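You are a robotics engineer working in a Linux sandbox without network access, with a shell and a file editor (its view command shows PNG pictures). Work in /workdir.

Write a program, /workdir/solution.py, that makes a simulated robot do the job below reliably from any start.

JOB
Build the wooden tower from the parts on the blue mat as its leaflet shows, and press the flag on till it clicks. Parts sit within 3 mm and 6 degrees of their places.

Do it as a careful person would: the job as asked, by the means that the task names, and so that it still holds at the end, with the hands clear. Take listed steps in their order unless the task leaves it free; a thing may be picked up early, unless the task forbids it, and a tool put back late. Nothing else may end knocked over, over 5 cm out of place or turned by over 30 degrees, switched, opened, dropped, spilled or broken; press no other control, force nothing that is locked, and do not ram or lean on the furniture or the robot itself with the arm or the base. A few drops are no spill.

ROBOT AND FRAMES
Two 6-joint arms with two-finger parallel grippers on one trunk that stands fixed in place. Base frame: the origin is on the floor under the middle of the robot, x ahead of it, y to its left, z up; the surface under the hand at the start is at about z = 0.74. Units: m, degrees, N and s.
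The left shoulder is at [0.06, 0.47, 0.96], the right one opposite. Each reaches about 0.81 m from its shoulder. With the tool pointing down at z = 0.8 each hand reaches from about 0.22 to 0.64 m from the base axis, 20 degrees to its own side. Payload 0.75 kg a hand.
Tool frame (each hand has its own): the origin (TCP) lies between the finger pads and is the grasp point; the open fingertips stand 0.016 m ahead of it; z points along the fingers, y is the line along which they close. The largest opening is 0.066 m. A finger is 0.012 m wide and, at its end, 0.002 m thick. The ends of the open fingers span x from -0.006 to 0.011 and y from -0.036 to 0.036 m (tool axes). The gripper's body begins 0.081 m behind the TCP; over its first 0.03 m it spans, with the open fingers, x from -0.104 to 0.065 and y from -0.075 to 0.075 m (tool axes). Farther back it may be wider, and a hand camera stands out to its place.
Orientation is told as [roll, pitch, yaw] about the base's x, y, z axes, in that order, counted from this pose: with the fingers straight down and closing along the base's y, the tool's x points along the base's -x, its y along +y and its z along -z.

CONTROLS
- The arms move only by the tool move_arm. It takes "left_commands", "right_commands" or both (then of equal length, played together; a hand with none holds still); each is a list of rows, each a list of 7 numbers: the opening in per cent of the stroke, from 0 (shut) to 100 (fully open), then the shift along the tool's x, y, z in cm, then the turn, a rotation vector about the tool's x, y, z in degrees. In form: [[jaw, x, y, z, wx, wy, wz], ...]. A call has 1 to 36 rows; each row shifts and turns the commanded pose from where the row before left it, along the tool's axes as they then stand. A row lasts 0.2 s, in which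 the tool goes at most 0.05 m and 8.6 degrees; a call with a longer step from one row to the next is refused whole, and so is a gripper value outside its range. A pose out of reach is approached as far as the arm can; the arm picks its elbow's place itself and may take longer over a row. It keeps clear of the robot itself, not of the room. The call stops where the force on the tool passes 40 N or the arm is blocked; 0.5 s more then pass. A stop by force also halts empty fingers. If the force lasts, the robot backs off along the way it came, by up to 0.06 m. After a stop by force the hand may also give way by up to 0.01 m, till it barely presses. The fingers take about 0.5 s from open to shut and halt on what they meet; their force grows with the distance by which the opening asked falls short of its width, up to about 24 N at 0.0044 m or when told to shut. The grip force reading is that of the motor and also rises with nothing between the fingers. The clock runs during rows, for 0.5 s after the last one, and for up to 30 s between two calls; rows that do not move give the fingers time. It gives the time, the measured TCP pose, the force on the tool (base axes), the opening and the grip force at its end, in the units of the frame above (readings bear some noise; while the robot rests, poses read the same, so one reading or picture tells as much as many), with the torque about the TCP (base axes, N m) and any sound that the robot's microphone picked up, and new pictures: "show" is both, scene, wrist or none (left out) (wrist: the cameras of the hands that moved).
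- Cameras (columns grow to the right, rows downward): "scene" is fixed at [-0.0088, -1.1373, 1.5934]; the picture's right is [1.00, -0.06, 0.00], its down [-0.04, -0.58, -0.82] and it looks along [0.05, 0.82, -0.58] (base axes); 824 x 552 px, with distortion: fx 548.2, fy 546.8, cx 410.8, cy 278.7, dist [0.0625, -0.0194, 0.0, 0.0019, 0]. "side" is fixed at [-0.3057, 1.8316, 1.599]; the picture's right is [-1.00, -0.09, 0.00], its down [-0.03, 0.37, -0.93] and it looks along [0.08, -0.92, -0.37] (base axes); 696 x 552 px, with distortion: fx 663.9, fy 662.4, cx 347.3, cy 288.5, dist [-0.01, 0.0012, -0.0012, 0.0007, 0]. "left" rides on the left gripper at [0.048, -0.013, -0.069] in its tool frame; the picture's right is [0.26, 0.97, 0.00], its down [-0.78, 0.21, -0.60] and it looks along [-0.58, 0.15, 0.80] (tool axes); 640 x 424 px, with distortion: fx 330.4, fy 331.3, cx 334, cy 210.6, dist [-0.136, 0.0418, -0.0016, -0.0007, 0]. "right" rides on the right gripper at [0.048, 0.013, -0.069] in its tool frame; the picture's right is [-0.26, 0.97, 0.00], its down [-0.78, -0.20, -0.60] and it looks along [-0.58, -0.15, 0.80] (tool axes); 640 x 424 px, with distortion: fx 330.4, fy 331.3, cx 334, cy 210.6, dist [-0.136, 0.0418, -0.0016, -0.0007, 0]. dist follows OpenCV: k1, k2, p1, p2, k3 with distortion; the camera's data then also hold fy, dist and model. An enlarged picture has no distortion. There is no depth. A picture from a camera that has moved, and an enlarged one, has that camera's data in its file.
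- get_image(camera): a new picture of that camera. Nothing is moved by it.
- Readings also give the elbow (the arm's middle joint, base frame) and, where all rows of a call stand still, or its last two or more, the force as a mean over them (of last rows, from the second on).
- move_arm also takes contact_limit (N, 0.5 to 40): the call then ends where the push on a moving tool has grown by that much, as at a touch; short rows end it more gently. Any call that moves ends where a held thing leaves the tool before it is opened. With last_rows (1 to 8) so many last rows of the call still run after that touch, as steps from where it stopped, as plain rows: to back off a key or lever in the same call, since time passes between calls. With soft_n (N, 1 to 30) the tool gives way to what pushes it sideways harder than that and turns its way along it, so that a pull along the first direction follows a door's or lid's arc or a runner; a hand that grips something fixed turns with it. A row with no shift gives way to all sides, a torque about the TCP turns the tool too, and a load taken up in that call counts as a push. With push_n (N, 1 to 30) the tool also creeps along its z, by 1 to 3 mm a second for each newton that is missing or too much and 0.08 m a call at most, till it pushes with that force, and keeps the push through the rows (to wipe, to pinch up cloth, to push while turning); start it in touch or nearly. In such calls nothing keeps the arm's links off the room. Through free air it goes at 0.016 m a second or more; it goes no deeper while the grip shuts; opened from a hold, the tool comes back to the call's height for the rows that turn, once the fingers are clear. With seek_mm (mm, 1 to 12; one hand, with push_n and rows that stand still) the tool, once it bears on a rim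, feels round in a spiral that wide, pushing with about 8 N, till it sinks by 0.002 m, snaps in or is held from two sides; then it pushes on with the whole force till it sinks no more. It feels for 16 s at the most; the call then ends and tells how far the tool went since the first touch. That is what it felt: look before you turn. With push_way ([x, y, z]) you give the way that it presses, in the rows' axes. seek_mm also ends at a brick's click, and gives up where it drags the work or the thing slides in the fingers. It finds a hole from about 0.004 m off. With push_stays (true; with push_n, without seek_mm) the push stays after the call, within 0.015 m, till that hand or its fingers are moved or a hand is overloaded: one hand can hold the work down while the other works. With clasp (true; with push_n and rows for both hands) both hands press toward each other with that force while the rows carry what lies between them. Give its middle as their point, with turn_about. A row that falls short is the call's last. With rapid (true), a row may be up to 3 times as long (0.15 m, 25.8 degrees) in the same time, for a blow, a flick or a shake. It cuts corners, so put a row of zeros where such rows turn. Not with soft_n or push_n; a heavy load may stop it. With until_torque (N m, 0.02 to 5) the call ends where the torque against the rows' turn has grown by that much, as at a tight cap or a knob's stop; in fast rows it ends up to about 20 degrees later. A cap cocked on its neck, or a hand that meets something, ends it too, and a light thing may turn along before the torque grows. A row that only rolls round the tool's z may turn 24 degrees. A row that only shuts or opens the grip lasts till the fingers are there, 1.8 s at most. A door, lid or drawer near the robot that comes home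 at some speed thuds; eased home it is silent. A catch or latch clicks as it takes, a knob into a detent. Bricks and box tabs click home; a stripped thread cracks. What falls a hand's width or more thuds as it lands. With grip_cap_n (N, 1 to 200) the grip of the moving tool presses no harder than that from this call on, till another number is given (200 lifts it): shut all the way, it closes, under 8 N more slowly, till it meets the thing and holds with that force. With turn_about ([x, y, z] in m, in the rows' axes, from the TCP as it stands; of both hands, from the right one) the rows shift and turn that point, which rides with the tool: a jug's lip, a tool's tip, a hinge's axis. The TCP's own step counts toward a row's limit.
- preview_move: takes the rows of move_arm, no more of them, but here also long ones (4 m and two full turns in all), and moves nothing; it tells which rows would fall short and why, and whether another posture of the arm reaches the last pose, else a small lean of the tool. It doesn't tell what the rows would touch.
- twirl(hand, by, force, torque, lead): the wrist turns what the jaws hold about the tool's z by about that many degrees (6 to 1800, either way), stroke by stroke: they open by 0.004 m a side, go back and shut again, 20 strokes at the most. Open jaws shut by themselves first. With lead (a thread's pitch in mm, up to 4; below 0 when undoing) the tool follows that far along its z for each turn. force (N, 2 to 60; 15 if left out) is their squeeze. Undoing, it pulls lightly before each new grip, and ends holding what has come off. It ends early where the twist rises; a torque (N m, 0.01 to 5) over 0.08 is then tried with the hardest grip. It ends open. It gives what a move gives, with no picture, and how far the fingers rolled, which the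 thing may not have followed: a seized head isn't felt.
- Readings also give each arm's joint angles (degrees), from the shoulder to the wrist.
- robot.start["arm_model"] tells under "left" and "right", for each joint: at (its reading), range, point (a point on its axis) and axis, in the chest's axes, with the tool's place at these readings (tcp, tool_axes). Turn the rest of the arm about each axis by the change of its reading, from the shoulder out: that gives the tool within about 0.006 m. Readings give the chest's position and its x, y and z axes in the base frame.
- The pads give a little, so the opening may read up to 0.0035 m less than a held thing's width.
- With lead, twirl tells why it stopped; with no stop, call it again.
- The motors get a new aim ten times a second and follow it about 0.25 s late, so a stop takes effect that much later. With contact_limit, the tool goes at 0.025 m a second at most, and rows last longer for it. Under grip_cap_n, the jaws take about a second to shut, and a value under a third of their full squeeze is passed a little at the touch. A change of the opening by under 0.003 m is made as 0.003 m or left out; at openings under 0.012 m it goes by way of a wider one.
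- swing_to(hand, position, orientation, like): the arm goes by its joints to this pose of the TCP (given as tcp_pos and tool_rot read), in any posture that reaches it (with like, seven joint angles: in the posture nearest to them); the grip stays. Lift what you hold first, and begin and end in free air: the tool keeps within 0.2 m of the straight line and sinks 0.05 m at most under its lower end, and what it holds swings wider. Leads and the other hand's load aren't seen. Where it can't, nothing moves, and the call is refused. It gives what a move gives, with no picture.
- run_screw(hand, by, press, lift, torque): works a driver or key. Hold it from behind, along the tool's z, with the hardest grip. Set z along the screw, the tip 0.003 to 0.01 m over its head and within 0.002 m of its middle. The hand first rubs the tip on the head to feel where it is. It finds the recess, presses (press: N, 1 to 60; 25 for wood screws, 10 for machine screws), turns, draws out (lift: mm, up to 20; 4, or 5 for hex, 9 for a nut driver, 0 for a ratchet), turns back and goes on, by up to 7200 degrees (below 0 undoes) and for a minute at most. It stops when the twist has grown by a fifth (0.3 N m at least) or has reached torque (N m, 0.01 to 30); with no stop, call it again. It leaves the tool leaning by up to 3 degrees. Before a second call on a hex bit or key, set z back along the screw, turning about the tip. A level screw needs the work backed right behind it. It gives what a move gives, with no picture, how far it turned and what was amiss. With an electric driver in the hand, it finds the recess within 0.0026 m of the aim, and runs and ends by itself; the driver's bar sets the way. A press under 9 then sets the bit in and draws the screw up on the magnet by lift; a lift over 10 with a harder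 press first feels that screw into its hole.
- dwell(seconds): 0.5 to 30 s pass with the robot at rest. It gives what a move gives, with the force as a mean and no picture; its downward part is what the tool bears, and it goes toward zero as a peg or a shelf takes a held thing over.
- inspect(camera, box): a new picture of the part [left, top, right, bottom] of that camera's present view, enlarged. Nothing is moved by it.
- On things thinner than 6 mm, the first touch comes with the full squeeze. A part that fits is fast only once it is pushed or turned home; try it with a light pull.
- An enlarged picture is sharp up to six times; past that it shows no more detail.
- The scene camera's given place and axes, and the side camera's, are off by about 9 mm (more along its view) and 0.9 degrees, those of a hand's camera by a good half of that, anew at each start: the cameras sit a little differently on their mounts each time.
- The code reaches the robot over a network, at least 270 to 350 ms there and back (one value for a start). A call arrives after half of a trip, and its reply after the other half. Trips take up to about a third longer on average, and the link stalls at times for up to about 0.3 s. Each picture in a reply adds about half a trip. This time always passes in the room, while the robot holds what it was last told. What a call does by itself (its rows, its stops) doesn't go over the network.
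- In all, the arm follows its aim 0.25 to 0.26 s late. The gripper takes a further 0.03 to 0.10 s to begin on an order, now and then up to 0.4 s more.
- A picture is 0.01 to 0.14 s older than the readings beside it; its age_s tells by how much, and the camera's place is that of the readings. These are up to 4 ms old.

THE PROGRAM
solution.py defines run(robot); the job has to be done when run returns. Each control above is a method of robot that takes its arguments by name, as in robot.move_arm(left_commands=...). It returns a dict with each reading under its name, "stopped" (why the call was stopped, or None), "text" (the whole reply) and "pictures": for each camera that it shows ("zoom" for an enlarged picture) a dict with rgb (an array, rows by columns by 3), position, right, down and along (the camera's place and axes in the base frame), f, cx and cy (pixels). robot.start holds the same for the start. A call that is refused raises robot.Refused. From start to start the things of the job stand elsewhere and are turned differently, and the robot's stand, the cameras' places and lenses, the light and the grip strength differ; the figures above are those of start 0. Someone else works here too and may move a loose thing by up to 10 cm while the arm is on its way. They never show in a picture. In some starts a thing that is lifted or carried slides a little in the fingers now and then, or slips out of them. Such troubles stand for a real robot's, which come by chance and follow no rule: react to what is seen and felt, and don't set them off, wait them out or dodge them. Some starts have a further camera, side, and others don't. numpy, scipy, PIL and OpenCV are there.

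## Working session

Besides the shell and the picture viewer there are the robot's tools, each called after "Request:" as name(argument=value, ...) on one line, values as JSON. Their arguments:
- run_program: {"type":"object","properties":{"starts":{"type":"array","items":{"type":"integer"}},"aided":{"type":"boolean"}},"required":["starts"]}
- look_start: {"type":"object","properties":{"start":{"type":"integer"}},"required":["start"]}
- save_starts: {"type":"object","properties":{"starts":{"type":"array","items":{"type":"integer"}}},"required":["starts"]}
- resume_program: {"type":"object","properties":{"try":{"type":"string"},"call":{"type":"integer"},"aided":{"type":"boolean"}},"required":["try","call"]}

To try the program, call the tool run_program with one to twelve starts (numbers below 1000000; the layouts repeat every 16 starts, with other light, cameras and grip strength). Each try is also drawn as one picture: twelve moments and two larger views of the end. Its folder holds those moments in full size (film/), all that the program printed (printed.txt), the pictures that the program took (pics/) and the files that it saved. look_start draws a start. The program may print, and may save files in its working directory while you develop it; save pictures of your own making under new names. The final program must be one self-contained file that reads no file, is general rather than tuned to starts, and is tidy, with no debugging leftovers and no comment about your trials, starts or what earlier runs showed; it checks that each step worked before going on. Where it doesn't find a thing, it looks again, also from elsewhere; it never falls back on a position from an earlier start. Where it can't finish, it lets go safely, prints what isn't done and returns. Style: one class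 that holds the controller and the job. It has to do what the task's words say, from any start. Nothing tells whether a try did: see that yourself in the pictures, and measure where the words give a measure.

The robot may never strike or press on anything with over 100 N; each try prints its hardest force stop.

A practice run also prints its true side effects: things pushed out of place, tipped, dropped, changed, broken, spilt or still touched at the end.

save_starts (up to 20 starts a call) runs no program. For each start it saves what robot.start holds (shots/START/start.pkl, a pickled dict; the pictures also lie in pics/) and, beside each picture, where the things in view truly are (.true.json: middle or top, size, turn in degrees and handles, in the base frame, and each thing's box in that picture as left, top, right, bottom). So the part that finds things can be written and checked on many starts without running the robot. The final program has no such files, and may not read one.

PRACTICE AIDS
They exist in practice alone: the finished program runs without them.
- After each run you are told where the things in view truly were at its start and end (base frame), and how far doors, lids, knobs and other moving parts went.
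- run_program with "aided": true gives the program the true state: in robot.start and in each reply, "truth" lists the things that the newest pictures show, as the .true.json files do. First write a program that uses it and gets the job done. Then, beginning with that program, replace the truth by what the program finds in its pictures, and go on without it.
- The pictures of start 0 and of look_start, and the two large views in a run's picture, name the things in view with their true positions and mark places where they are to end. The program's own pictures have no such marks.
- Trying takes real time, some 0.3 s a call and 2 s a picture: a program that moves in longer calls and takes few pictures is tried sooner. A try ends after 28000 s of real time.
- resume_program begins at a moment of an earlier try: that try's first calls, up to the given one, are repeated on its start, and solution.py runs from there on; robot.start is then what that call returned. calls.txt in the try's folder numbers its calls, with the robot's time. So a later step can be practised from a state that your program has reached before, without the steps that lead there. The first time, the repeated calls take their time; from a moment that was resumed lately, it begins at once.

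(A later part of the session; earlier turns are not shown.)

```bash
cd /workdir; wc -l src/*.py; ls runs | tail -20
```

```text
  131 src/a_base.py
  177 src/b_shapes.py
  244 src/c_vision.py
  163 src/d_plan.py
  173 src/e_ctrl.py
  108 src/f_look.py
  112 src/g_find.py
   96 src/h_plan.py
  260 src/i_job.py
   25 src/z_run.py
 1489 total
019_start12
019_start14
019_start3
019_start4
019_start5
019_start7
019_start8
019_start9
020_start0
020_start2
021_start17
021_start19
021_start20
021_start21
021_start22
021_start24
021_start27
021_start29
021_start30
021_start31
```

```bash
cd /workdir; cat src/a_base.py src/b_shapes.py
```

```text
"""Builds the wooden tower on the blue mat, guided by the two hand cameras.

Lengths are in millimetres and angles in radians, except in the calls to the robot.
A pose is a 4 x 4 matrix. A part's own origin lies in the middle of its foot.
"""
import itertools
from types import SimpleNamespace as Record

import cv2
import numpy as np
from scipy.optimize import least_squares
from scipy.spatial import ConvexHull
from scipy.spatial.transform import Rotation

DEG = np.pi / 180
X, Y, Z = np.eye(3)
HANDS = ("left", "right")

# ---------------------------------------------------------------- poses


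def unit(v):
    return v / (np.linalg.norm(v, axis=-1, keepdims=True) + 1e-12)


def pose(position=(0, 0, 0), turn=(0, 0, 0)):
    """Poses from positions and rotation vectors."""
    position, turn = np.asarray(position, float), np.asarray(turn, float)
    out = np.zeros(np.broadcast_shapes(position.shape, turn.shape)[:-1] + (4, 4))
    turned = Rotation.from_rotvec(turn.reshape(-1, 3)).as_matrix()
    out[..., :3, :3] = turned.reshape(turn.shape + (3,))
    out[..., :3, 3] = position
    out[..., 3, 3] = 1
    return out


def spin(axis, angle):
    return pose(turn=np.multiply.outer(angle, axis))


def inv(t):
    return np.linalg.inv(t)


def apply(t, points):
    return points @ np.swapaxes(t[..., :3, :3], -1, -2) + t[..., None, :3, 3]


def rotvec(t):
    turned = t[..., :3, :3]
    return Rotation.from_matrix(turned.reshape(-1, 3, 3)).as_rotvec().reshape(turned.shape[:-1])


def offset(start, end, point=(0, 0, 0)):
    """Shift of a body's point and the body's turn between two poses, in the outer axes."""
    return np.concatenate([((end - start) @ np.r_[point, 1])[..., :3], rotvec(end @ inv(start))], -1)


def nudge(t, step, point=(0, 0, 0)):
    """The pose that lies by the given offset from t."""
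    step, centre = np.asarray(step, float), (t @ np.r_[point, 1])[..., :3]
    return pose(centre + step[..., :3], step[..., 3:]) @ pose(-centre) @ t


def heading(t):
    return np.arctan2(t[..., 1, 0] - t[..., 0, 1], t[..., 0, 0] + t[..., 1, 1])


def grid(*axes):
    return np.stack(np.meshgrid(*axes, indexing="ij"), -1).reshape(-1, len(axes)).astype(float)


# ---------------------------------------------------------------- arm geometry

SHOULDER = {"left": np.array([60, 470, 960.0]), "right": np.array([60, -470, 960.0])}
JOINT_SIGN = {"left": np.array([-1, 1, 1, -1, 1, -1]), "right": np.ones(6)}
UPPER_ARM, FOREARM, HAND_LENGTH = np.array([60, 0, 300.0]), 300.0, 200.0
FULL_OPENING = 66.1
JOINT_LOW = np.array([-120, -70, 27, -125, 14, -170]) * DEG
JOINT_HIGH = np.array([120, 70, 160, 125, 121, 170]) * DEG
POINTING_DOWN = spin(Y, np.pi)


def arm_poses(hand, q):
    """Poses of the elbow, the wrist and the tool at the joint angles q."""
    q = np.moveaxis(q, -1, 0)
    elbow = pose(SHOULDER[hand]) @ spin(Z, q[0]) @ spin(Y, q[1]) @ pose(UPPER_ARM)
    wrist = elbow @ spin(Y, q[2] - np.pi / 2) @ pose(FOREARM * X) @ spin(X, q[3])
    return elbow, wrist, wrist @ spin(Y, q[4]) @ spin(X, q[5]) @ pose(HAND_LENGTH * X, np.pi / 2 * Y)


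def forward(hand, q):
    return arm_poses(hand, q)[2]


def jacobian(hand, q):
    return offset(forward(hand, q), forward(hand, q + 1e-6 * np.eye(6))).T / 1e-6


def backward(hand, tool):
    """Joint angles for tool poses, with the elbow up; the arm stretches toward what is too far."""
    x, y, z = np.moveaxis(tool[..., :3, 3] - HAND_LENGTH * tool[..., :3, 2] - SHOULDER[hand], -1, 0)
    upper, crank = np.linalg.norm(UPPER_ARM), np.arctan2(UPPER_ARM[0], UPPER_ARM[2])
    bend = np.arccos(np.clip((x * x + y * y + z * z - upper ** 2 - FOREARM ** 2) / (2 * upper * FOREARM), -1, 1))
    waist, elbow = np.arctan2(y, x), bend + crank
    lift = np.arctan2(np.hypot(x, y), z) - np.arctan2(FOREARM * np.sin(bend), upper + FOREARM * np.cos(bend)) - crank
    m = spin(Y, np.pi / 2 - lift - elbow) @ spin(Z, -waist) @ tool @ spin(Y, -np.pi / 2)
    return np.stack([waist, lift, elbow, np.arctan2(m[..., 1, 0], -m[..., 2, 0]),
                     np.arccos(np.clip(m[..., 0, 0], -1, 1)), np.arctan2(m[..., 0, 1], m[..., 0, 2])], -1)


def joint_room(q):
    """How far the joints are from the ends of their working ranges, and the hand's camera from the forearm."""
    folded = JOINT_HIGH[4] - q[..., 4] + 25 * DEG * np.cos(q[..., 5])
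    return np.minimum(np.minimum(q - JOINT_LOW, JOINT_HIGH - q).min(-1), folded)


def read_tool(reading, hand):
    turn = Rotation.from_euler("xyz", reading[hand + "_tool_rot"], degrees=True).as_rotvec()
    return pose(np.array(reading[hand + "_tcp_pos"]) * 1000, turn) @ POINTING_DOWN


def read_joints(reading, hand):
    """The joint readings, refined by the tool's position, which is read more finely."""
    q = np.delete(reading[hand + "_joint angles"], 2) * DEG * JOINT_SIGN[hand]
    weight = np.array([10, 10, 10, 1200, 1200, 1200.0])
    slope = jacobian(hand, q) * weight[:, None]
    miss = offset(forward(hand, q), read_tool(reading, hand)) * weight
    return q + np.linalg.solve(slope.T @ slope + 1e6 * np.eye(6), slope.T @ miss)


# ---------------------------------------------------------------- shapes
#
# A piece is a pair of lists: convex solids, each given by its corners, and edges,
# each given by its two ends, the normals of the faces on either side, and its kind.

CREASE, PRINTED, OUTLINE = range(3)


def square(width, z, x=0, y=0, depth=None):
    half = np.array([width, depth or width]) / 2
    return np.c_[np.array([[-1, -1], [1, -1], [1, 1], [-1, 1]]) * half + [x, y], np.full(4, z)]


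def circle(diameter, z, sides=24):
    angle = np.arange(sides) * 2 * np.pi / sides
    return np.c_[diameter / 2 * np.cos(angle), diameter / 2 * np.sin(angle), np.full(sides, z)]


def loft(*rings, hole=False, stands=False, smooth=()):
    """The solid, or the hole, that a stack of rings spans."""
    solids, edges, faces = [], [], [np.tile(Z if stands or hole else -Z, (len(rings[0]), 1))]
    for low, high in zip(rings, rings[1:]):
        normal = unit(np.cross(np.roll(low + high, -1, 0) - low - high, high - low)) * (-1 if hole else 1)
        faces.append(normal)
        solids += [] if hole else [np.r_[low, high]]
        edges += zip(low, high, normal, np.roll(normal, 1, 0), itertools.repeat(OUTLINE if len(low) > 4 else CREASE))
    faces.append(np.tile(Z, (len(rings[0]), 1)))
    for k, ring in enumerate(rings):
        kind = OUTLINE if k in smooth else CREASE
        edges += zip(ring, np.roll(ring, -1, 0), faces[k], faces[k + 1], itertools.repeat(kind))
    return solids, edges


def plate(width, bottom, top, holes=()):
    """A square plate with holes, each given as x, y, width and depth."""
    solids, edges = [], loft(square(width, bottom), square(width, top), stands=bottom > 0)[1]
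    for x, y, w, d in holes:
        edges += loft(square(w, bottom, x, y, d), square(w, top, x, y, d), hole=True)[1]
    cuts = np.unique([-width / 2, width / 2] + [x + side * w / 2 for x, _, w, _ in holes for side in (-1, 1)])
    for x0, x1 in zip(cuts, cuts[1:]):
        gaps = [y + side * d / 2 for x, y, w, d in holes for side in (-1, 1) if abs(x0 + x1 - 2 * x) < w]
        ends = sorted(gaps + [-width / 2, width / 2])
        solids += [grid((x0, x1), span, (bottom, top)) for span in zip(ends[::2], ends[1::2])]
    return solids, edges


def corner_holes(distance, width):
    return [(x, y, width, width) for x, y in grid((-distance, distance), (-distance, distance))]


def peg(width, z, height, bevel, at=0):
    return loft(square(width, z, at, at), square(width, z + height - bevel, at, at),
                square(width - 2 * bevel, z + height, at, at), stands=True)


def socket(width):
    """The rim of a square hole in the underside."""
    rim = square(width, 0)
    return [], [(a, b, -Z, -Z, CREASE) for a, b in zip(rim, np.roll(rim, 1, 0))]


def truss(foot, foot_height, top, height, rows, lean=0, bevel=0):
    """A leg or a shaft: an upright foot under a tapering body with a printed lattice."""
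    low, high = square(foot, foot_height), square(top, height, lean, lean)
    sole = [square(foot - 2 * bevel, 0)] if bevel else []
    solids, edges = loft(*sole, square(foot, bevel), low, high)
    levels = np.linspace(0.011, 0.985, rows + 1)[:, None]
    for k in range(4):
        normal = unit(np.cross(low[k] - low[k - 1], high[k] - low[k]))
        a, b = (low[i] + levels * (high[i] - low[i]) for i in (k - 1, k))
        a, b = a + 0.052 * (b - a), b + 0.052 * (a - b)
        lines = [*zip(a[:-1], b[1:]), *zip(b[:-1], a[1:]), *zip(a[1:-1], b[1:-1])]
        edges += [(p, q, normal, normal, PRINTED) for p, q in lines]
    return solids, edges


def arch(outer, inner, spring, outer_rise, inner_rise, thickness):
    angle, side = np.linspace(0, np.pi, 11), thickness / 2 * Y
    curves = [np.r_[[r * X], np.c_[r * np.cos(angle), 0 * angle, spring + rise * np.sin(angle)], [-r * X]]
              for r, rise in ((outer, outer_rise), (inner, inner_rise))]
    edges = [(curves[0][k] + s, curves[1][k] + s, -Z, unit(s), CREASE) for k in (0, -1) for s in (side, -side)]
    for curve, sign in zip(curves, (1, -1)):
        normal = np.r_[[-Z], sign * unit(np.cross(Y, np.diff(curve, axis=0))), [-Z]]
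        for k, point in enumerate(curve):
            edges.append((point - side, point + side, normal[k], normal[k + 1], OUTLINE if point[2] else CREASE))
            edges += [(curve[k - 1] + s, point + s, normal[k], unit(s), CREASE) for s in (side, -side) if k]
    blocks = [np.r_[curves[0][k:k + 2], curves[1][k:k + 2]] for k in range(len(angle) + 1)]
    return [np.r_[block + side, block - side] for block in blocks], edges


def cloth(near, far, bottom, top):
    """The flag's three upright stripes."""
    lines = [([x, 0, bottom], [x, 0, top]) for x in np.linspace(near, far, 4)[1:]]
    lines += [([near, 0, z], [far, 0, z]) for z in (bottom, top)]
    return [grid((near, far), (-0.3, 0.3), (bottom, top))], [
        (p + 0.3 * n, q + 0.3 * n, n, n, CREASE) for p, q in lines for n in (Y, -Y)]


def finger(side):
    """One finger of the shut gripper, in the tool's axes. Only the edges near its tip are matched."""
    def section(z, x0, x1, y0, y1):
        return square(x1 - x0, z, (x0 + x1) / 2, side * (y0 + y1) / 2, y1 - y0)

    tip, middle = section(15.8, -1.4, 8.4, 0, 1.74), section(-18.2, -13.6, 14.9, 3.6, 17.5)
    knee, root = section(-52, -28, 29, 5, 26), section(-72, -24, 22, 5, 26)
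    solids, edges = loft(middle, tip)
    return solids + [np.r_[middle, knee], np.r_[knee, root]], edges[:4] + edges[8:]


def make_shape(*pieces, spacing=2.0, symmetry=4):
    """Samples the edges of the pieces and keeps the bounding planes of their solids."""
    solids = [solid for piece in pieces for solid in piece[0]]
    start, end, first, second, kind = map(np.array, zip(*(edge for piece in pieces for edge in piece[1])))
    counts = np.maximum(1, np.round(np.linalg.norm(end - start, axis=1) / spacing)).astype(int)
    edge = np.repeat(np.arange(len(counts)), counts)
    share = np.concatenate([(np.arange(count) + 0.5) / count for count in counts])[:, None]
    planes = [np.unique(ConvexHull(solid).equations.round(5), axis=0) for solid in solids]
    corners = np.concatenate(solids)
    centre = (corners.min(0) + corners.max(0)) / 2
    return Record(points=start[edge] + share * (end - start)[edge], along=unit(end - start)[edge],
                  normals=np.array([first[edge], second[edge]]), kind=kind[edge], solids=solids,
                  planes=np.array([np.resize(p, (max(map(len, planes)), 4)) for p in planes]),
                  corners=corners, centre=centre, radius=np.linalg.norm(corners - centre, axis=1).max(),
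                  alike=spin(Z, np.arange(symmetry) * 2 * np.pi / symmetry))


def resting_poses(shape):
    """The ways a shape can rest, upright first, each with its centre over the origin."""
    mass = np.average([s.mean(0) for s in shape.solids], 0, [ConvexHull(s).volume for s in shape.solids])
    faces, downs = ConvexHull(shape.corners).equations, [-Z]
    for face in faces[np.argsort(-faces @ np.r_[mass, 1])]:
        foot = mass - (face @ np.r_[mass, 1]) * face[:3]
        known = (shape.alike[:, :3, :3] @ face[:3] @ np.transpose(downs)).max() > 0.6
        if not known and (faces @ np.r_[foot, 1]).max() < 0.01:
            downs.append(face[:3])
    turns = [pose(turn=Rotation.align_vectors([-Z], [down])[0].as_rotvec()) for down in downs]
    return [pose(-np.r_[centre_of(shape, t)[:2], apply(t, shape.corners)[:, 2].min()]) @ t for t in turns]


def centre_of(shape, at):
    return (at @ np.r_[shape.centre, 1])[..., :3]


def span_of(shape, at):
    """The radius of a body as seen from above."""
    return np.linalg.norm((apply(at, shape.corners) - centre_of(shape, at))[:, :2], axis=1).max()


BASE_SLOTS = [(60, 0, 12.8, 54.8), (-60, 0, 12.8, 54.8), (0, 60, 54.8, 12.8), (0, -60, 54.8, 12.8)]
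DECK_WELL = [(0, 0, 26.15, 26.15)]
SHAPES = {
    "base": make_shape(loft(square(147, 0), square(149.9, 1.5), square(149.9, 8.2)),
                       plate(149.9, 8.2, 14.1, corner_holes(49, 32.8) + BASE_SLOTS), spacing=4),
    "large leg": make_shape(truss(32.05, 15.4, 22.3, 60, 3, 14.85, 1.2), peg(8.1, 60, 6.1, 1.85, 14.85), symmetry=1),
    "arch": make_shape(arch(26.95, 17.2, 16.1, 27, 19.3, 11.87), symmetry=2),
    "large deck": make_shape(plate(100.1, 0, 6.9, corner_holes(34.1, 9.4) + DECK_WELL),
                             plate(96.2, 6.9, 11.9, corner_holes(27.05, 20.85) + DECK_WELL), spacing=3),
    "small leg": make_shape(truss(19.9, 13.3, 14.1, 46.1, 3, 8.9, 1.2), peg(7.07, 46.1, 6.1, 1.8, 8.9), symmetry=1),
    "small deck": make_shape(plate(58.2, 0, 6.9, corner_holes(18.1, 8.4)), plate(54.2, 6.9, 11.8, [(0, 0, 35, 35)])),
    "wide shaft": make_shape(truss(34, 12.8, 26.17, 42, 2, 0, 1.2), peg(12.08, 42, 8.1, 1.4)),
    "middle shaft": make_shape(truss(26.1, 9, 20.2, 38.1, 3), peg(9.1, 38.1, 8.1, 1.4), socket(12.8)),
    "narrow shaft": make_shape(truss(19.85, 9, 16.1, 34.2, 3), peg(7.07, 34.2, 8, 1.4), socket(10.2)),
    "cabin": make_shape(loft(square(25.85, 0), square(25.85, 11.9)), peg(7.1, 11.9, 7.2, 1.2), socket(8.2), spacing=1.5),
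    "dome": make_shape(loft(circle(19.1, 0), circle(19.1, 9.9), circle(17.2, 13.8), circle(12.1, 17), smooth=(1, 2)),
                       loft(circle(5.1, 17, 12), circle(5.1, 21.9, 12), circle(3.3, 23, 12), stands=True),
                       socket(7.4), spacing=1.2),
    "flag": make_shape(loft(circle(14, 0), circle(14, 10.3), circle(2.1, 13.4), smooth=(2,)), cloth(1.2, 19.4, 23.4, 35.8),
                       loft(circle(2.05, 13.3, 12), circle(2.05, 36.4, 12), smooth=(0, 1)), spacing=1.2, symmetry=1),
}
RESTS = {name: resting_poses(shape) for name, shape in SHAPES.items()}
FINGERS = {side: make_shape(finger(side), spacing=1) for side in (-1, 1)}


def fingers_at(tool, opening):
    return [(FINGERS[side], tool @ pose(side * opening / 2 * Y)) for side in (-1, 1)]
```

```bash
cd /workdir; cat src/c_vision.py src/d_plan.py
```

```text
# ---------------------------------------------------------------- matching shapes to pictures
#
# A body is a pair of a shape and its pose. A spread holds the standard deviations
# of a pose: three of the shape's centre and three of its turn, in the base's axes.


def make_view(picture, camera, cover=()):
    """A picture without distortion, the camera's pose, and the bodies that hide things in it."""
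    rgb, focal, middle = picture["rgb"], picture["f"], np.array([picture["cx"], picture["cy"]])
    if "dist" in picture:
        lens, ideal = (np.array([[focal, 0, middle[0]], [0, fy, middle[1]], [0, 0, 1]]) for fy in (picture["fy"], focal))
        maps = cv2.initUndistortRectifyMap(lens, np.array(picture["dist"]), None, ideal, rgb.shape[1::-1], cv2.CV_32FC1)
        rgb = cv2.remap(rgb, *maps, cv2.INTER_CUBIC)
    return Record(rgb=rgb.astype("f4"), focal=focal, middle=middle, size=np.array(rgb.shape[1::-1]),
                  camera=camera, eye=camera[:3, 3], cover=list(cover), filtered={})


def moved(view, by):
    """The same picture, with the camera and the cover moved by a pose."""
    camera = by @ view.camera
    return Record(**{**vars(view), "camera": camera, "eye": camera[:3, 3], "cover": [(s, by @ t) for s, t in view.cover]})


def project(view, points):
    """Pixels of points, and the points in the camera's axes."""
    local = (points - view.eye) @ view.camera[:3, :3]
    return local[..., :2] / np.maximum(local[..., 2:], 1) * view.focal + view.middle, local


def in_picture(view, pixels, margin=4):
    return ((pixels > margin) & (pixels < view.size - 1 - margin)).all(-1)


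def pixels_per_mm(view, point):
    return view.focal / max(project(view, point)[1][2], 20)


def silhouette(view, bodies):
    mask = np.zeros(view.rgb.shape[:2], np.uint8)
    for shape, at in bodies:
        for solid in shape.solids:
            pixels = project(view, apply(at, solid))[0].clip(-9000, 9000)
            cv2.fillConvexPoly(mask, cv2.convexHull(pixels.round().astype(np.int32)), 1)
    return mask


def hidden(points, eye, bodies):
    """Which of the points the bodies hide from the eye."""
    out = np.zeros(len(points), bool)
    for shape, at in bodies:
        back = inv(at)
        start = apply(back, points)
        ray = unit(apply(back, eye[None]) - start)
        near = np.flatnonzero(~out & (np.linalg.norm(np.cross(shape.centre - start, ray), axis=1) < shape.radius))
        normals = np.swapaxes(shape.planes[..., :3], 1, 2)
        height = (start[near] + 0.5 * ray[near]) @ normals + shape.planes[:, None, :, 3] + 0.02
        rate = ray[near] @ normals + 1e-9
        reach = -height / rate
        out[near] = (np.where(rate < 0, reach, 0).max(2).clip(0) < np.where(rate > 0, reach, 1e4).min(2)).any(0)
    return out


def facing(shape, at, eye):
    """Indices of the edge points that would show if nothing stood before them."""
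    first, second = (shape.normals * unit(apply(inv(at), eye[None]) - shape.points)).sum(2)
    return np.flatnonzero(np.select([shape.kind == PRINTED, shape.kind == OUTLINE],
                                    [first > 0.22, first * second < 0], np.maximum(first, second) > 0.02))


def edge_points(view, bodies, cover=None):
    """The edge points of the bodies in the picture; with a cover, only those that nothing hides."""
    points, along, kind = [], [], []
    for shape, at in bodies:
        index = facing(shape, at, view.eye)
        points.append(apply(at, shape.points[index]))
        along.append(shape.along[index] @ at[:3, :3].T)
        kind.append(shape.kind[index])
    points, along, kind = map(np.concatenate, (points, along, kind))
    if cover is not None:
        keep = in_picture(view, project(view, points)[0])
        keep[keep] = ~hidden(points[keep], view.eye, bodies + cover)
        points, along, kind = points[keep], along[keep], kind[keep]
    pixels, local = project(view, points)
    run = (project(view, points + 0.01 * along)[0] - pixels) / 0.01
    normal, scale = unit(run[:, ::-1] * [1, -1]), view.focal / np.maximum(local[:, 2:], 1)
    slope = (np.c_[normal, -(normal * (pixels - view.middle)).sum(1) / view.focal] * scale) @ view.camera[:3, :3].T
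    return Record(points=points, pixels=pixels, normal=normal, slope=slope, printed=kind == PRINTED,
                  weight=np.minimum(1, np.linalg.norm(run, axis=1) / scale[:, 0]))


def derivatives(view, blur):
    """The colours' two slopes and the brightness's three curvatures, relative to the light nearby."""
    if blur not in view.filtered:
        smooth = cv2.GaussianBlur(view.rgb, (0, 0), blur)
        light = cv2.blur(smooth, (int(4 * blur) * 2 + 1,) * 2) + 25
        grey = smooth[..., :2].mean(2)
        bends = np.dstack([cv2.Sobel(grey, -1, *order, scale=blur ** 2 / 4) for order in ((2, 0), (1, 1), (0, 2))])
        view.filtered[blur] = [cv2.Sobel(smooth, -1, *order, scale=blur / 8) / light for order in ((1, 0), (0, 1))]
        view.filtered[blur].append(bends / light[..., :2].mean(2, keepdims=True))
    return view.filtered[blur]


def edge_offers(view, edges, reach):
    """For each edge point, the offsets and strengths of the best like-running edges of the picture near it."""
    blur = 1.2 if reach < 12 else 2.4
    steps = np.arange(-int(2 * reach / blur) - 1, int(2 * reach / blur) + 2) * blur / 2
    normal = edges.normal[:, None, None]
    taps = (edges.pixels[:, None, None] + steps[:, None, None] * normal
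            + np.array([[-2], [0], [2]]) * blur * normal[..., ::-1] * [1, -1])
    gx, gy, bend = (cv2.remap(layer, taps.astype("f4").reshape(len(taps), -1, 2), None, cv2.INTER_LINEAR)
                    .reshape(len(taps), -1, 3, 3).mean(2) for layer in derivatives(view, blur))
    a, b = edges.normal.T[..., None]
    xx, xy, yy = np.moveaxis(bend, 2, 0)
    printed = edges.printed[:, None]
    across = np.where(printed, xx * a * a + 2 * xy * a * b + yy * b * b,
                      np.linalg.norm(gx * a[..., None] + gy * b[..., None], axis=2))
    astray = np.where(printed, abs(xx * b * b - 2 * xy * a * b + yy * a * a) + abs((yy - xx) * a * b + xy * (a * a - b * b)),
                      np.linalg.norm(gy * a[..., None] - gx * b[..., None], axis=2))
    before, here, after = across[:, :-2], across[:, 1:-1], across[:, 2:]
    peak = (here > before) & (here >= after)
    offsets = steps[1:-1] + peak * blur / 4 * (before - after) / np.minimum(before + after - 2 * here, -1e-9)
    strength = np.maximum(across - 1.5 * astray, 0)[:, 1:-1] * peak
    strength = strength ** 2 / (strength ** 2 + 0.02 ** 2) * np.sqrt(strength / (strength.max(1, keepdims=True) + 1e-9))
    best = np.argsort(-strength, 1)[:, :4]
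    return np.take_along_axis(offsets, best, 1), np.take_along_axis(strength, best, 1)


def agree(offsets, strength, expected, width):
    """The offset that each edge point most likely has, and the belief that it has been found at all."""
    belief = strength * np.exp(-0.5 * ((offsets - expected[:, None]) / width) ** 2)
    total = belief.sum(1)
    return (belief * offsets).sum(1) / (total + 1e-9), total / (total + 0.15)


def fit(view, shape, guess, spread, widths=(3, 2, 1.4, 1, 1), start=None, cover=(), attached=()):
    """Lays a shape's edges, and those of the bodies attached to it, onto the picture's.

    The result holds the pose, the share of the visible edges that were found (score),
    the share of its edges that are visible (seen) and the weight of the evidence (information).
    """
    at, prior = guess if start is None else start, np.diag(np.asarray(spread, float) ** -2)
    for width in widths:
        bodies = [(shape, at)] + [(s, at @ t) for s, t in attached]
        edges = edge_points(view, bodies, view.cover + list(cover))
        if len(edges.points) < 8:
            return Record(pose=at, score=0.0, seen=0, information=0 * prior)
        offers = edge_offers(view, edges, 3 * width)
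        slope = np.c_[edges.slope, np.cross(edges.points - centre_of(shape, at), edges.slope)]
        pull, step = prior @ offset(at, guess, shape.centre), np.zeros(6)
        for _ in range(5):
            offsets, belief = agree(*offers, slope @ step, width)
            weighted = slope.T * belief * edges.weight * 0.4 / width ** 2
            step = np.linalg.solve(weighted @ slope + prior, weighted @ offsets + pull)
        at = nudge(at, step, shape.centre)
    score = np.average(agree(*offers, slope @ step, 1.0)[1], weights=edges.weight)
    return Record(pose=at, score=score, seen=len(slope) / len(edge_points(view, bodies).points), information=weighted @ slope)


def edge_likeness(view, slack):
    """For eight directions, how much each pixel looks like lying within slack of such an edge."""
    if ("likeness", slack) not in view.filtered:
        gx, gy, _ = derivatives(view, 1.2)
        covered = cv2.dilate(silhouette(view, view.cover), np.ones((9, 9))) > 0
        layers = []
        for a, b in zip(np.cos(np.arange(8) * np.pi / 8).tolist(), np.sin(np.arange(8) * np.pi / 8).tolist()):
            edge = (np.linalg.norm(gx * a + gy * b, axis=2) - 2 * np.linalg.norm(gy * a - gx * b, axis=2)).clip(0) ** 2
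            edge = cv2.dilate(edge / (edge + 0.03 ** 2), cv2.getStructuringElement(cv2.MORPH_ELLIPSE, (slack | 1,) * 2))
            layers.append(np.where(covered, 0.2, cv2.GaussianBlur(edge, (0, 0), slack / 2.5)))
        view.filtered["likeness", slack] = np.pad(layers, ((0, 0), (1, 1), (1, 1)), constant_values=0.2)
    return view.filtered["likeness", slack]


def rate(view, bodies, shifts, slack, cover=None):
    """A quick score of the bodies for each of many small shifts."""
    edges = edge_points(view, bodies, cover)
    if not len(edges.points):
        return np.zeros(len(shifts))
    some = np.linspace(0, len(edges.points) - 1, min(90, len(edges.points))).astype(int)
    layers = edge_likeness(view, slack)
    layer = np.round(np.arctan2(*edges.normal[some].T[::-1]) * 8 / np.pi).astype(int) % 8
    x, y, z = (project(view, edges.points[some])[1].T[:, None].astype("f4")
               + (shifts @ view.camera[:3, :3]).T[..., None].astype("f4"))
    column, row = ((v / z * float(view.focal) + float(mid + 1.5)).astype(np.int32).clip(0, size + 1)
                   for v, mid, size in zip((x, y), view.middle, view.size))
    return layers[layer, row, column].mean(1)


def search(view, shape, guess, spread, cover=(), attached=(), tries=3):
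    """Like fit, for a guess that may be too far off for the nearest edges to be the right ones."""
    scale = pixels_per_mm(view, centre_of(shape, guess))
    pitch = np.clip(max(spread[:3]) / 3, 3 / scale, 10 / scale)

    def around(deviations, step):
        steps = grid(*(np.arange(-n, n + 1) for n in (2.5 * np.array(deviations) / step).astype(int))) * step
        steps = steps[np.linalg.norm(steps / deviations, axis=1) < 2.8]
        return steps, 0.005 * ((steps / deviations) ** 2).sum(1)

    (shifts, shift_cost), found = around(spread[:3], pitch), []
    for turn, turn_cost in zip(*around(spread[3:], max(2 * pitch / shape.radius, max(spread[3:]) / 4))):
        at = nudge(guess, np.r_[0, 0, 0, turn], shape.centre)
        scores = rate(view, [(shape, at)] + [(s, at @ t) for s, t in attached], shifts,
                      int(np.ceil(pitch * scale / 2) * 2 - 1), list(cover) or None) - shift_cost - turn_cost
        found += [(scores[k], pose(shifts[k]) @ at) for k in np.argsort(-scores)[:tries]]
    starts = [guess] + [at for _, at in sorted(found, key=lambda entry: -entry[0])[:tries]]
    widths = np.geomspace(max(2.0, 0.5 * pitch * scale), 1, 5)
    return max((fit(view, shape, guess, spread, widths, at, cover, attached) for at in starts), key=lambda f: f.score)


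def wooden(view, shape, at):
    """Whether a fair share of a body has the colour of wood, or of brass."""
    red, green, blue = view.rgb[silhouette(view, [(shape, at)]) > 0].T
    return np.mean((red > 1.08 * green) & (green > 1.08 * blue)) > 0.25


def overlap(one, other):
    """Whether two parts are too near to each other for both to be there."""
    gap = centre_of(one.shape, one.pose) - centre_of(other.shape, other.pose)
    return np.linalg.norm(gap[:2]) < 0.6 * (span_of(one.shape, one.pose) + span_of(other.shape, other.pose))


def candidates(view, shape, rests, middle, reach, level, count):
    """The likeliest poses of a shape that rests within reach of the middle; level gives the height below it."""
    scale = pixels_per_mm(view, middle)
    pitch = max(3.6 / scale, shape.radius / 20, 1.5)
    spots = grid(*[np.arange(-reach, reach, pitch)] * 2, [0]) + middle
    spots[:, 2] = level(spots)
    spots = spots[in_picture(view, project(view, spots + shape.centre[2] * Z)[0], 12)]
    span = span_of(shape, np.eye(4))
    turns = [spin(Z, yaw) @ rest for rest in rests for yaw in (
        np.arange(0, 2 * np.pi / len(shape.alike), 2 * pitch / span) if rest[2, 2] > 0.99 else
        np.arange(0, 2 * np.pi, 2 * pitch / shape.radius))]
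    tiles = np.round((spots - middle) / 150) @ [100, 1, 0]
    best, which, found = np.zeros(len(spots)), np.zeros(len(spots), int), []
    for inside in (tiles == tile for tile in np.unique(tiles)):
        centre = spots[inside].mean(0)
        scores = [rate(view, [(shape, pose(centre) @ turn)], spots[inside] - centre, int(pitch * scale) | 1) for turn in turns]
        best[inside], which[inside] = np.max(scores, 0), np.argmax(scores, 0)
    while len(found) < count and best.any():
        k = best.argmax()
        found.append(pose(spots[k]) @ turns[which[k]])
        best[np.linalg.norm(spots - spots[k], axis=1) < 0.5 * span] = 0
    return found


# ---------------------------------------------------------------- grasps and free room

TABLE, NEAR_EDGE = 740.0, 235
PAD = np.array([3.5, 0, 13])
STAND_OFF = 36
STOP_EFFORT = 5
MAP_CORNER, MAP_SIZE = np.array([100, -700]), np.array([800, 1400])
HAND_BOXES = [((-39, -79, -100), (30, 79, -69)), ((-42, -29, -132), (19, 29, -82)), ((-116, -28, -137), (-40, 28, -89)),
              ((37, -28, -94), (67, 28, -64)), ((-39, -39, -240), (39, 39, -130))]


def shell(low, high, spacing):
    """Points on the faces of a box."""
    points = grid(*(np.linspace(a, b, 2 + int((b - a) / spacing)) for a, b in zip(low, high)))
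    return points[((points == low) | (points == high)).any(1)]


def skin(solid):
    """Points on the faces of a solid that is given by two rings of four corners."""
    u, v, w = grid(np.linspace(0, 1, 4), (0, 1), np.linspace(0, 1, 6)).T
    ring = np.c_[(1 - u) * (1 - v), u * (1 - v), u * v, (1 - u) * v]
    return np.c_[ring * (1 - w[:, None]), ring * w[:, None]] @ solid


FINGER_POINTS = np.concatenate([skin(solid) for shape in FINGERS.values() for solid in shape.solids])
HAND_POINTS = np.concatenate([FINGER_POINTS] + [shell(*box, 16) for box in HAND_BOXES])
SPREADING = np.outer(np.repeat([-0.5, 0.5, 0], [len(FINGER_POINTS) // 2] * 2 + [len(HAND_POINTS) - len(FINGER_POINTS)]), Y)
FOREARM_POINTS = grid(np.arange(-280, 0, 14), (-33, 0, 33), (-33, 0, 33))


def hand_points(opening):
    return HAND_POINTS + np.multiply.outer(opening, SPREADING)


def arm_points(hand, q, carried):
    """Points on the forearm and points that ride with the tool, at the joint angles q."""
    _, wrist, tool = arm_poses(hand, q)
    return np.concatenate([apply(tool, carried), apply(wrist, FOREARM_POINTS)], -2)


def touches(shape, points):
    """Whether any of a set of points lies in the shape or very near it."""
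    return np.any([(points @ planes[:, :3].T + planes[:, 3]).max(-1).min(-1) < 1 for planes in shape.planes], 0)


def unblocked(shape, tools, widths, openings):
    """Those of the grasps whose open fingers get past the part itself."""
    openings, blocked = np.minimum(openings, FULL_OPENING), False
    for back in (0, 8, 18):
        blocked |= touches(shape, apply(tools, hand_points(openings)[:, :len(FINGER_POINTS)] - back * Z))
        for side, digit in FINGERS.items():
            at = tools @ pose(np.outer(side * openings / 2, Y) - back * Z)
            blocked |= touches(digit, apply(inv(at), shape.points[shape.kind != PRINTED][::3]))
    return Record(tools=tools[~blocked], widths=widths[~blocked], openings=openings[~blocked])


def make_grasps(shape, *pinches):
    """Tool poses in a part's axes. A pinch is a point, the line along which the fingers close, and the width there."""
    tools, widths = [], []
    about = spin(Y, np.arange(0, 360, 10) * DEG)[:, None] @ POINTING_DOWN @ spin(Z, np.array([0, np.pi])) @ pose(-PAD)
    lowest = apply(about, FINGER_POINTS[FINGER_POINTS[:, 2] > 15])[..., 2].min(-1)
    about = pose(np.multiply.outer((lowest[0, 0] - lowest).clip(0), Z)) @ about
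    for point, line, width in pinches:
        frame = pose(point, Rotation.align_vectors([line], [Y])[0].as_rotvec())
        tools += list((shape.alike[:, None, None] @ frame @ about).reshape(-1, 4, 4))
        widths += [width] * (len(tools) - len(widths))
    keep = np.unique(np.round(tools, 3) + 0.0, axis=0, return_index=True)[1]
    tools, widths = np.array(tools)[keep], np.array(widths)[keep]
    return unblocked(shape, tools, widths, widths + 10)


def rough_grasps(name, at):
    """A resting part's grasps, twisted about the vertical: good for moving it, though not for seating it."""
    grasps, twists = GRASPS[name], np.outer([-36, -18, 18, 36], [0, 0, 0, 0, 0, DEG])
    tools = inv(at) @ nudge((at @ grasps.tools)[:, None], twists, PAD).reshape(-1, 4, 4)
    widths = np.repeat(grasps.widths, len(twists))
    return unblocked(SHAPES[name], tools, widths, 1.25 * widths + 20)


def leaning(point, lean, width):
    return [(point, np.r_[axis[:2] * np.cos(lean), -np.sin(lean)], width) for axis in (X, Y)]


def all_round(height, width, degrees):
    return [((0, 0, height), (np.cos(angle), np.sin(angle), 0), width) for angle in np.array(degrees) * DEG]


PINCHES = {
    "base": [((0, 70.7, 12), Y, 8.6), ((49, 70.2, 12), Y, 9.6), ((-49, 70.2, 12), Y, 9.6)],
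    "large leg": leaning((8.7, 8.7, 42), 18 * DEG, 25),
    "arch": [((0, 0, 38), Y, 11.8), ((0, 0, 12), X, 54), ((21.7, 0, 19), X, 9.8), ((20, 0, 26), (0.92, 0, 0.39), 9.4)],
    "large deck": [((0, 31.5, 5.5), Y, 37)],
    "small leg": leaning((5, 5, 32), 15 * DEG, 16),
    "small deck": [((0, 0, 5.5), Y, 58)],
    "wide shaft": [((0, 0, 28), Y, 30)],
    "middle shaft": [((0, 0, 24), Y, 23)],
    "narrow shaft": [((0, 0, 21), Y, 18)],
    "cabin": [((0, 0, 7.5), Y, 26)],
    "dome": all_round(7.5, 19, range(0, 90, 30)),
    "flag": all_round(6.5, 14, range(-80, 81, 20)),
}
GRASPS = {name: make_grasps(SHAPES[name], *pinches) for name, pinches in PINCHES.items()}


def level(t):
    """The upright pose on the table that is nearest to t."""
    return pose([*t[:2, 3], TABLE], heading(t) * Z)


def settled(t):
    """The level pose in place of one that is nearly so."""
    return level(t) if t[2, 2] > np.cos(4 * DEG) and abs(t[2, 3] - TABLE) < 6 else t


def sits(at, goal, depth):
    return (abs(offset(goal, at)) < [2.6, 2.6, depth / 2 + 0.7, 4 * DEG, 4 * DEG, 5 * DEG]).all()


def varied(costs, part):
    """Costs with a scatter that grows with a part's failures, so that another way gets its turn."""
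    return costs + part.failures * np.random.default_rng(part.failures).random(costs.shape)


def cells(points):
    return tuple(np.moveaxis((points[..., :2] - MAP_CORNER).clip(0, MAP_SIZE - 1).astype(int), -1, 0))


def height_map(bodies, floor, margin):
    """The height of what stands on each square millimetre, with all bodies grown by the margin."""
    heights = np.full(MAP_SIZE, floor, "f4")
    for shape, at in bodies:
        for solid, planes in zip(shape.solids, shape.planes @ inv(at)):
            rows, columns = (slice(max(c.min() - int(margin) - 1, 0), c.max() + int(margin) + 2) for c in cells(apply(at, solid)))
            patch = heights[rows, columns]
            x, y = np.indices(patch.shape)[..., None] + (MAP_CORNER + [rows.start, columns.start] + 0.5)[:, None, None, None]
            upward = planes[:, 2] > -1e-6
            levels = (margin - planes[:, 3] - x * planes[:, 0] - y * planes[:, 1]) / np.where(upward, planes[:, 2] + 2e-6, planes[:, 2])
            top = levels[..., upward].min(2)
            np.maximum(patch, top * (top > levels[..., ~upward].max(2)), out=patch)
    return heights


def intrusion(heights, points):
    """How far the deepest of a set of points lies under the heights."""
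    return (heights[cells(points)] - points[..., 2]).max(-1)


def on_table(view, mask):
    """A mask of a picture as a map of the table."""
    spots = grid(*(corner + np.arange(size) for corner, size in zip(MAP_CORNER, MAP_SIZE)), [TABLE])
    return cv2.remap(mask.astype(np.uint8), project(view, spots)[0].astype("f4").reshape(*MAP_SIZE, 2), None, cv2.INTER_NEAREST) > 0


def outline(points):
    """The map's cells in the convex hull of the points."""
    hull = cv2.convexHull(np.transpose(cells(points)[::-1]).astype(np.int32).copy())
    return cv2.fillConvexPoly(np.zeros(MAP_SIZE, np.uint8), hull, 1) > 0


def distance_from(taken):
    return cv2.distanceTransform((~taken).astype(np.uint8), cv2.DIST_L2, 5)
```

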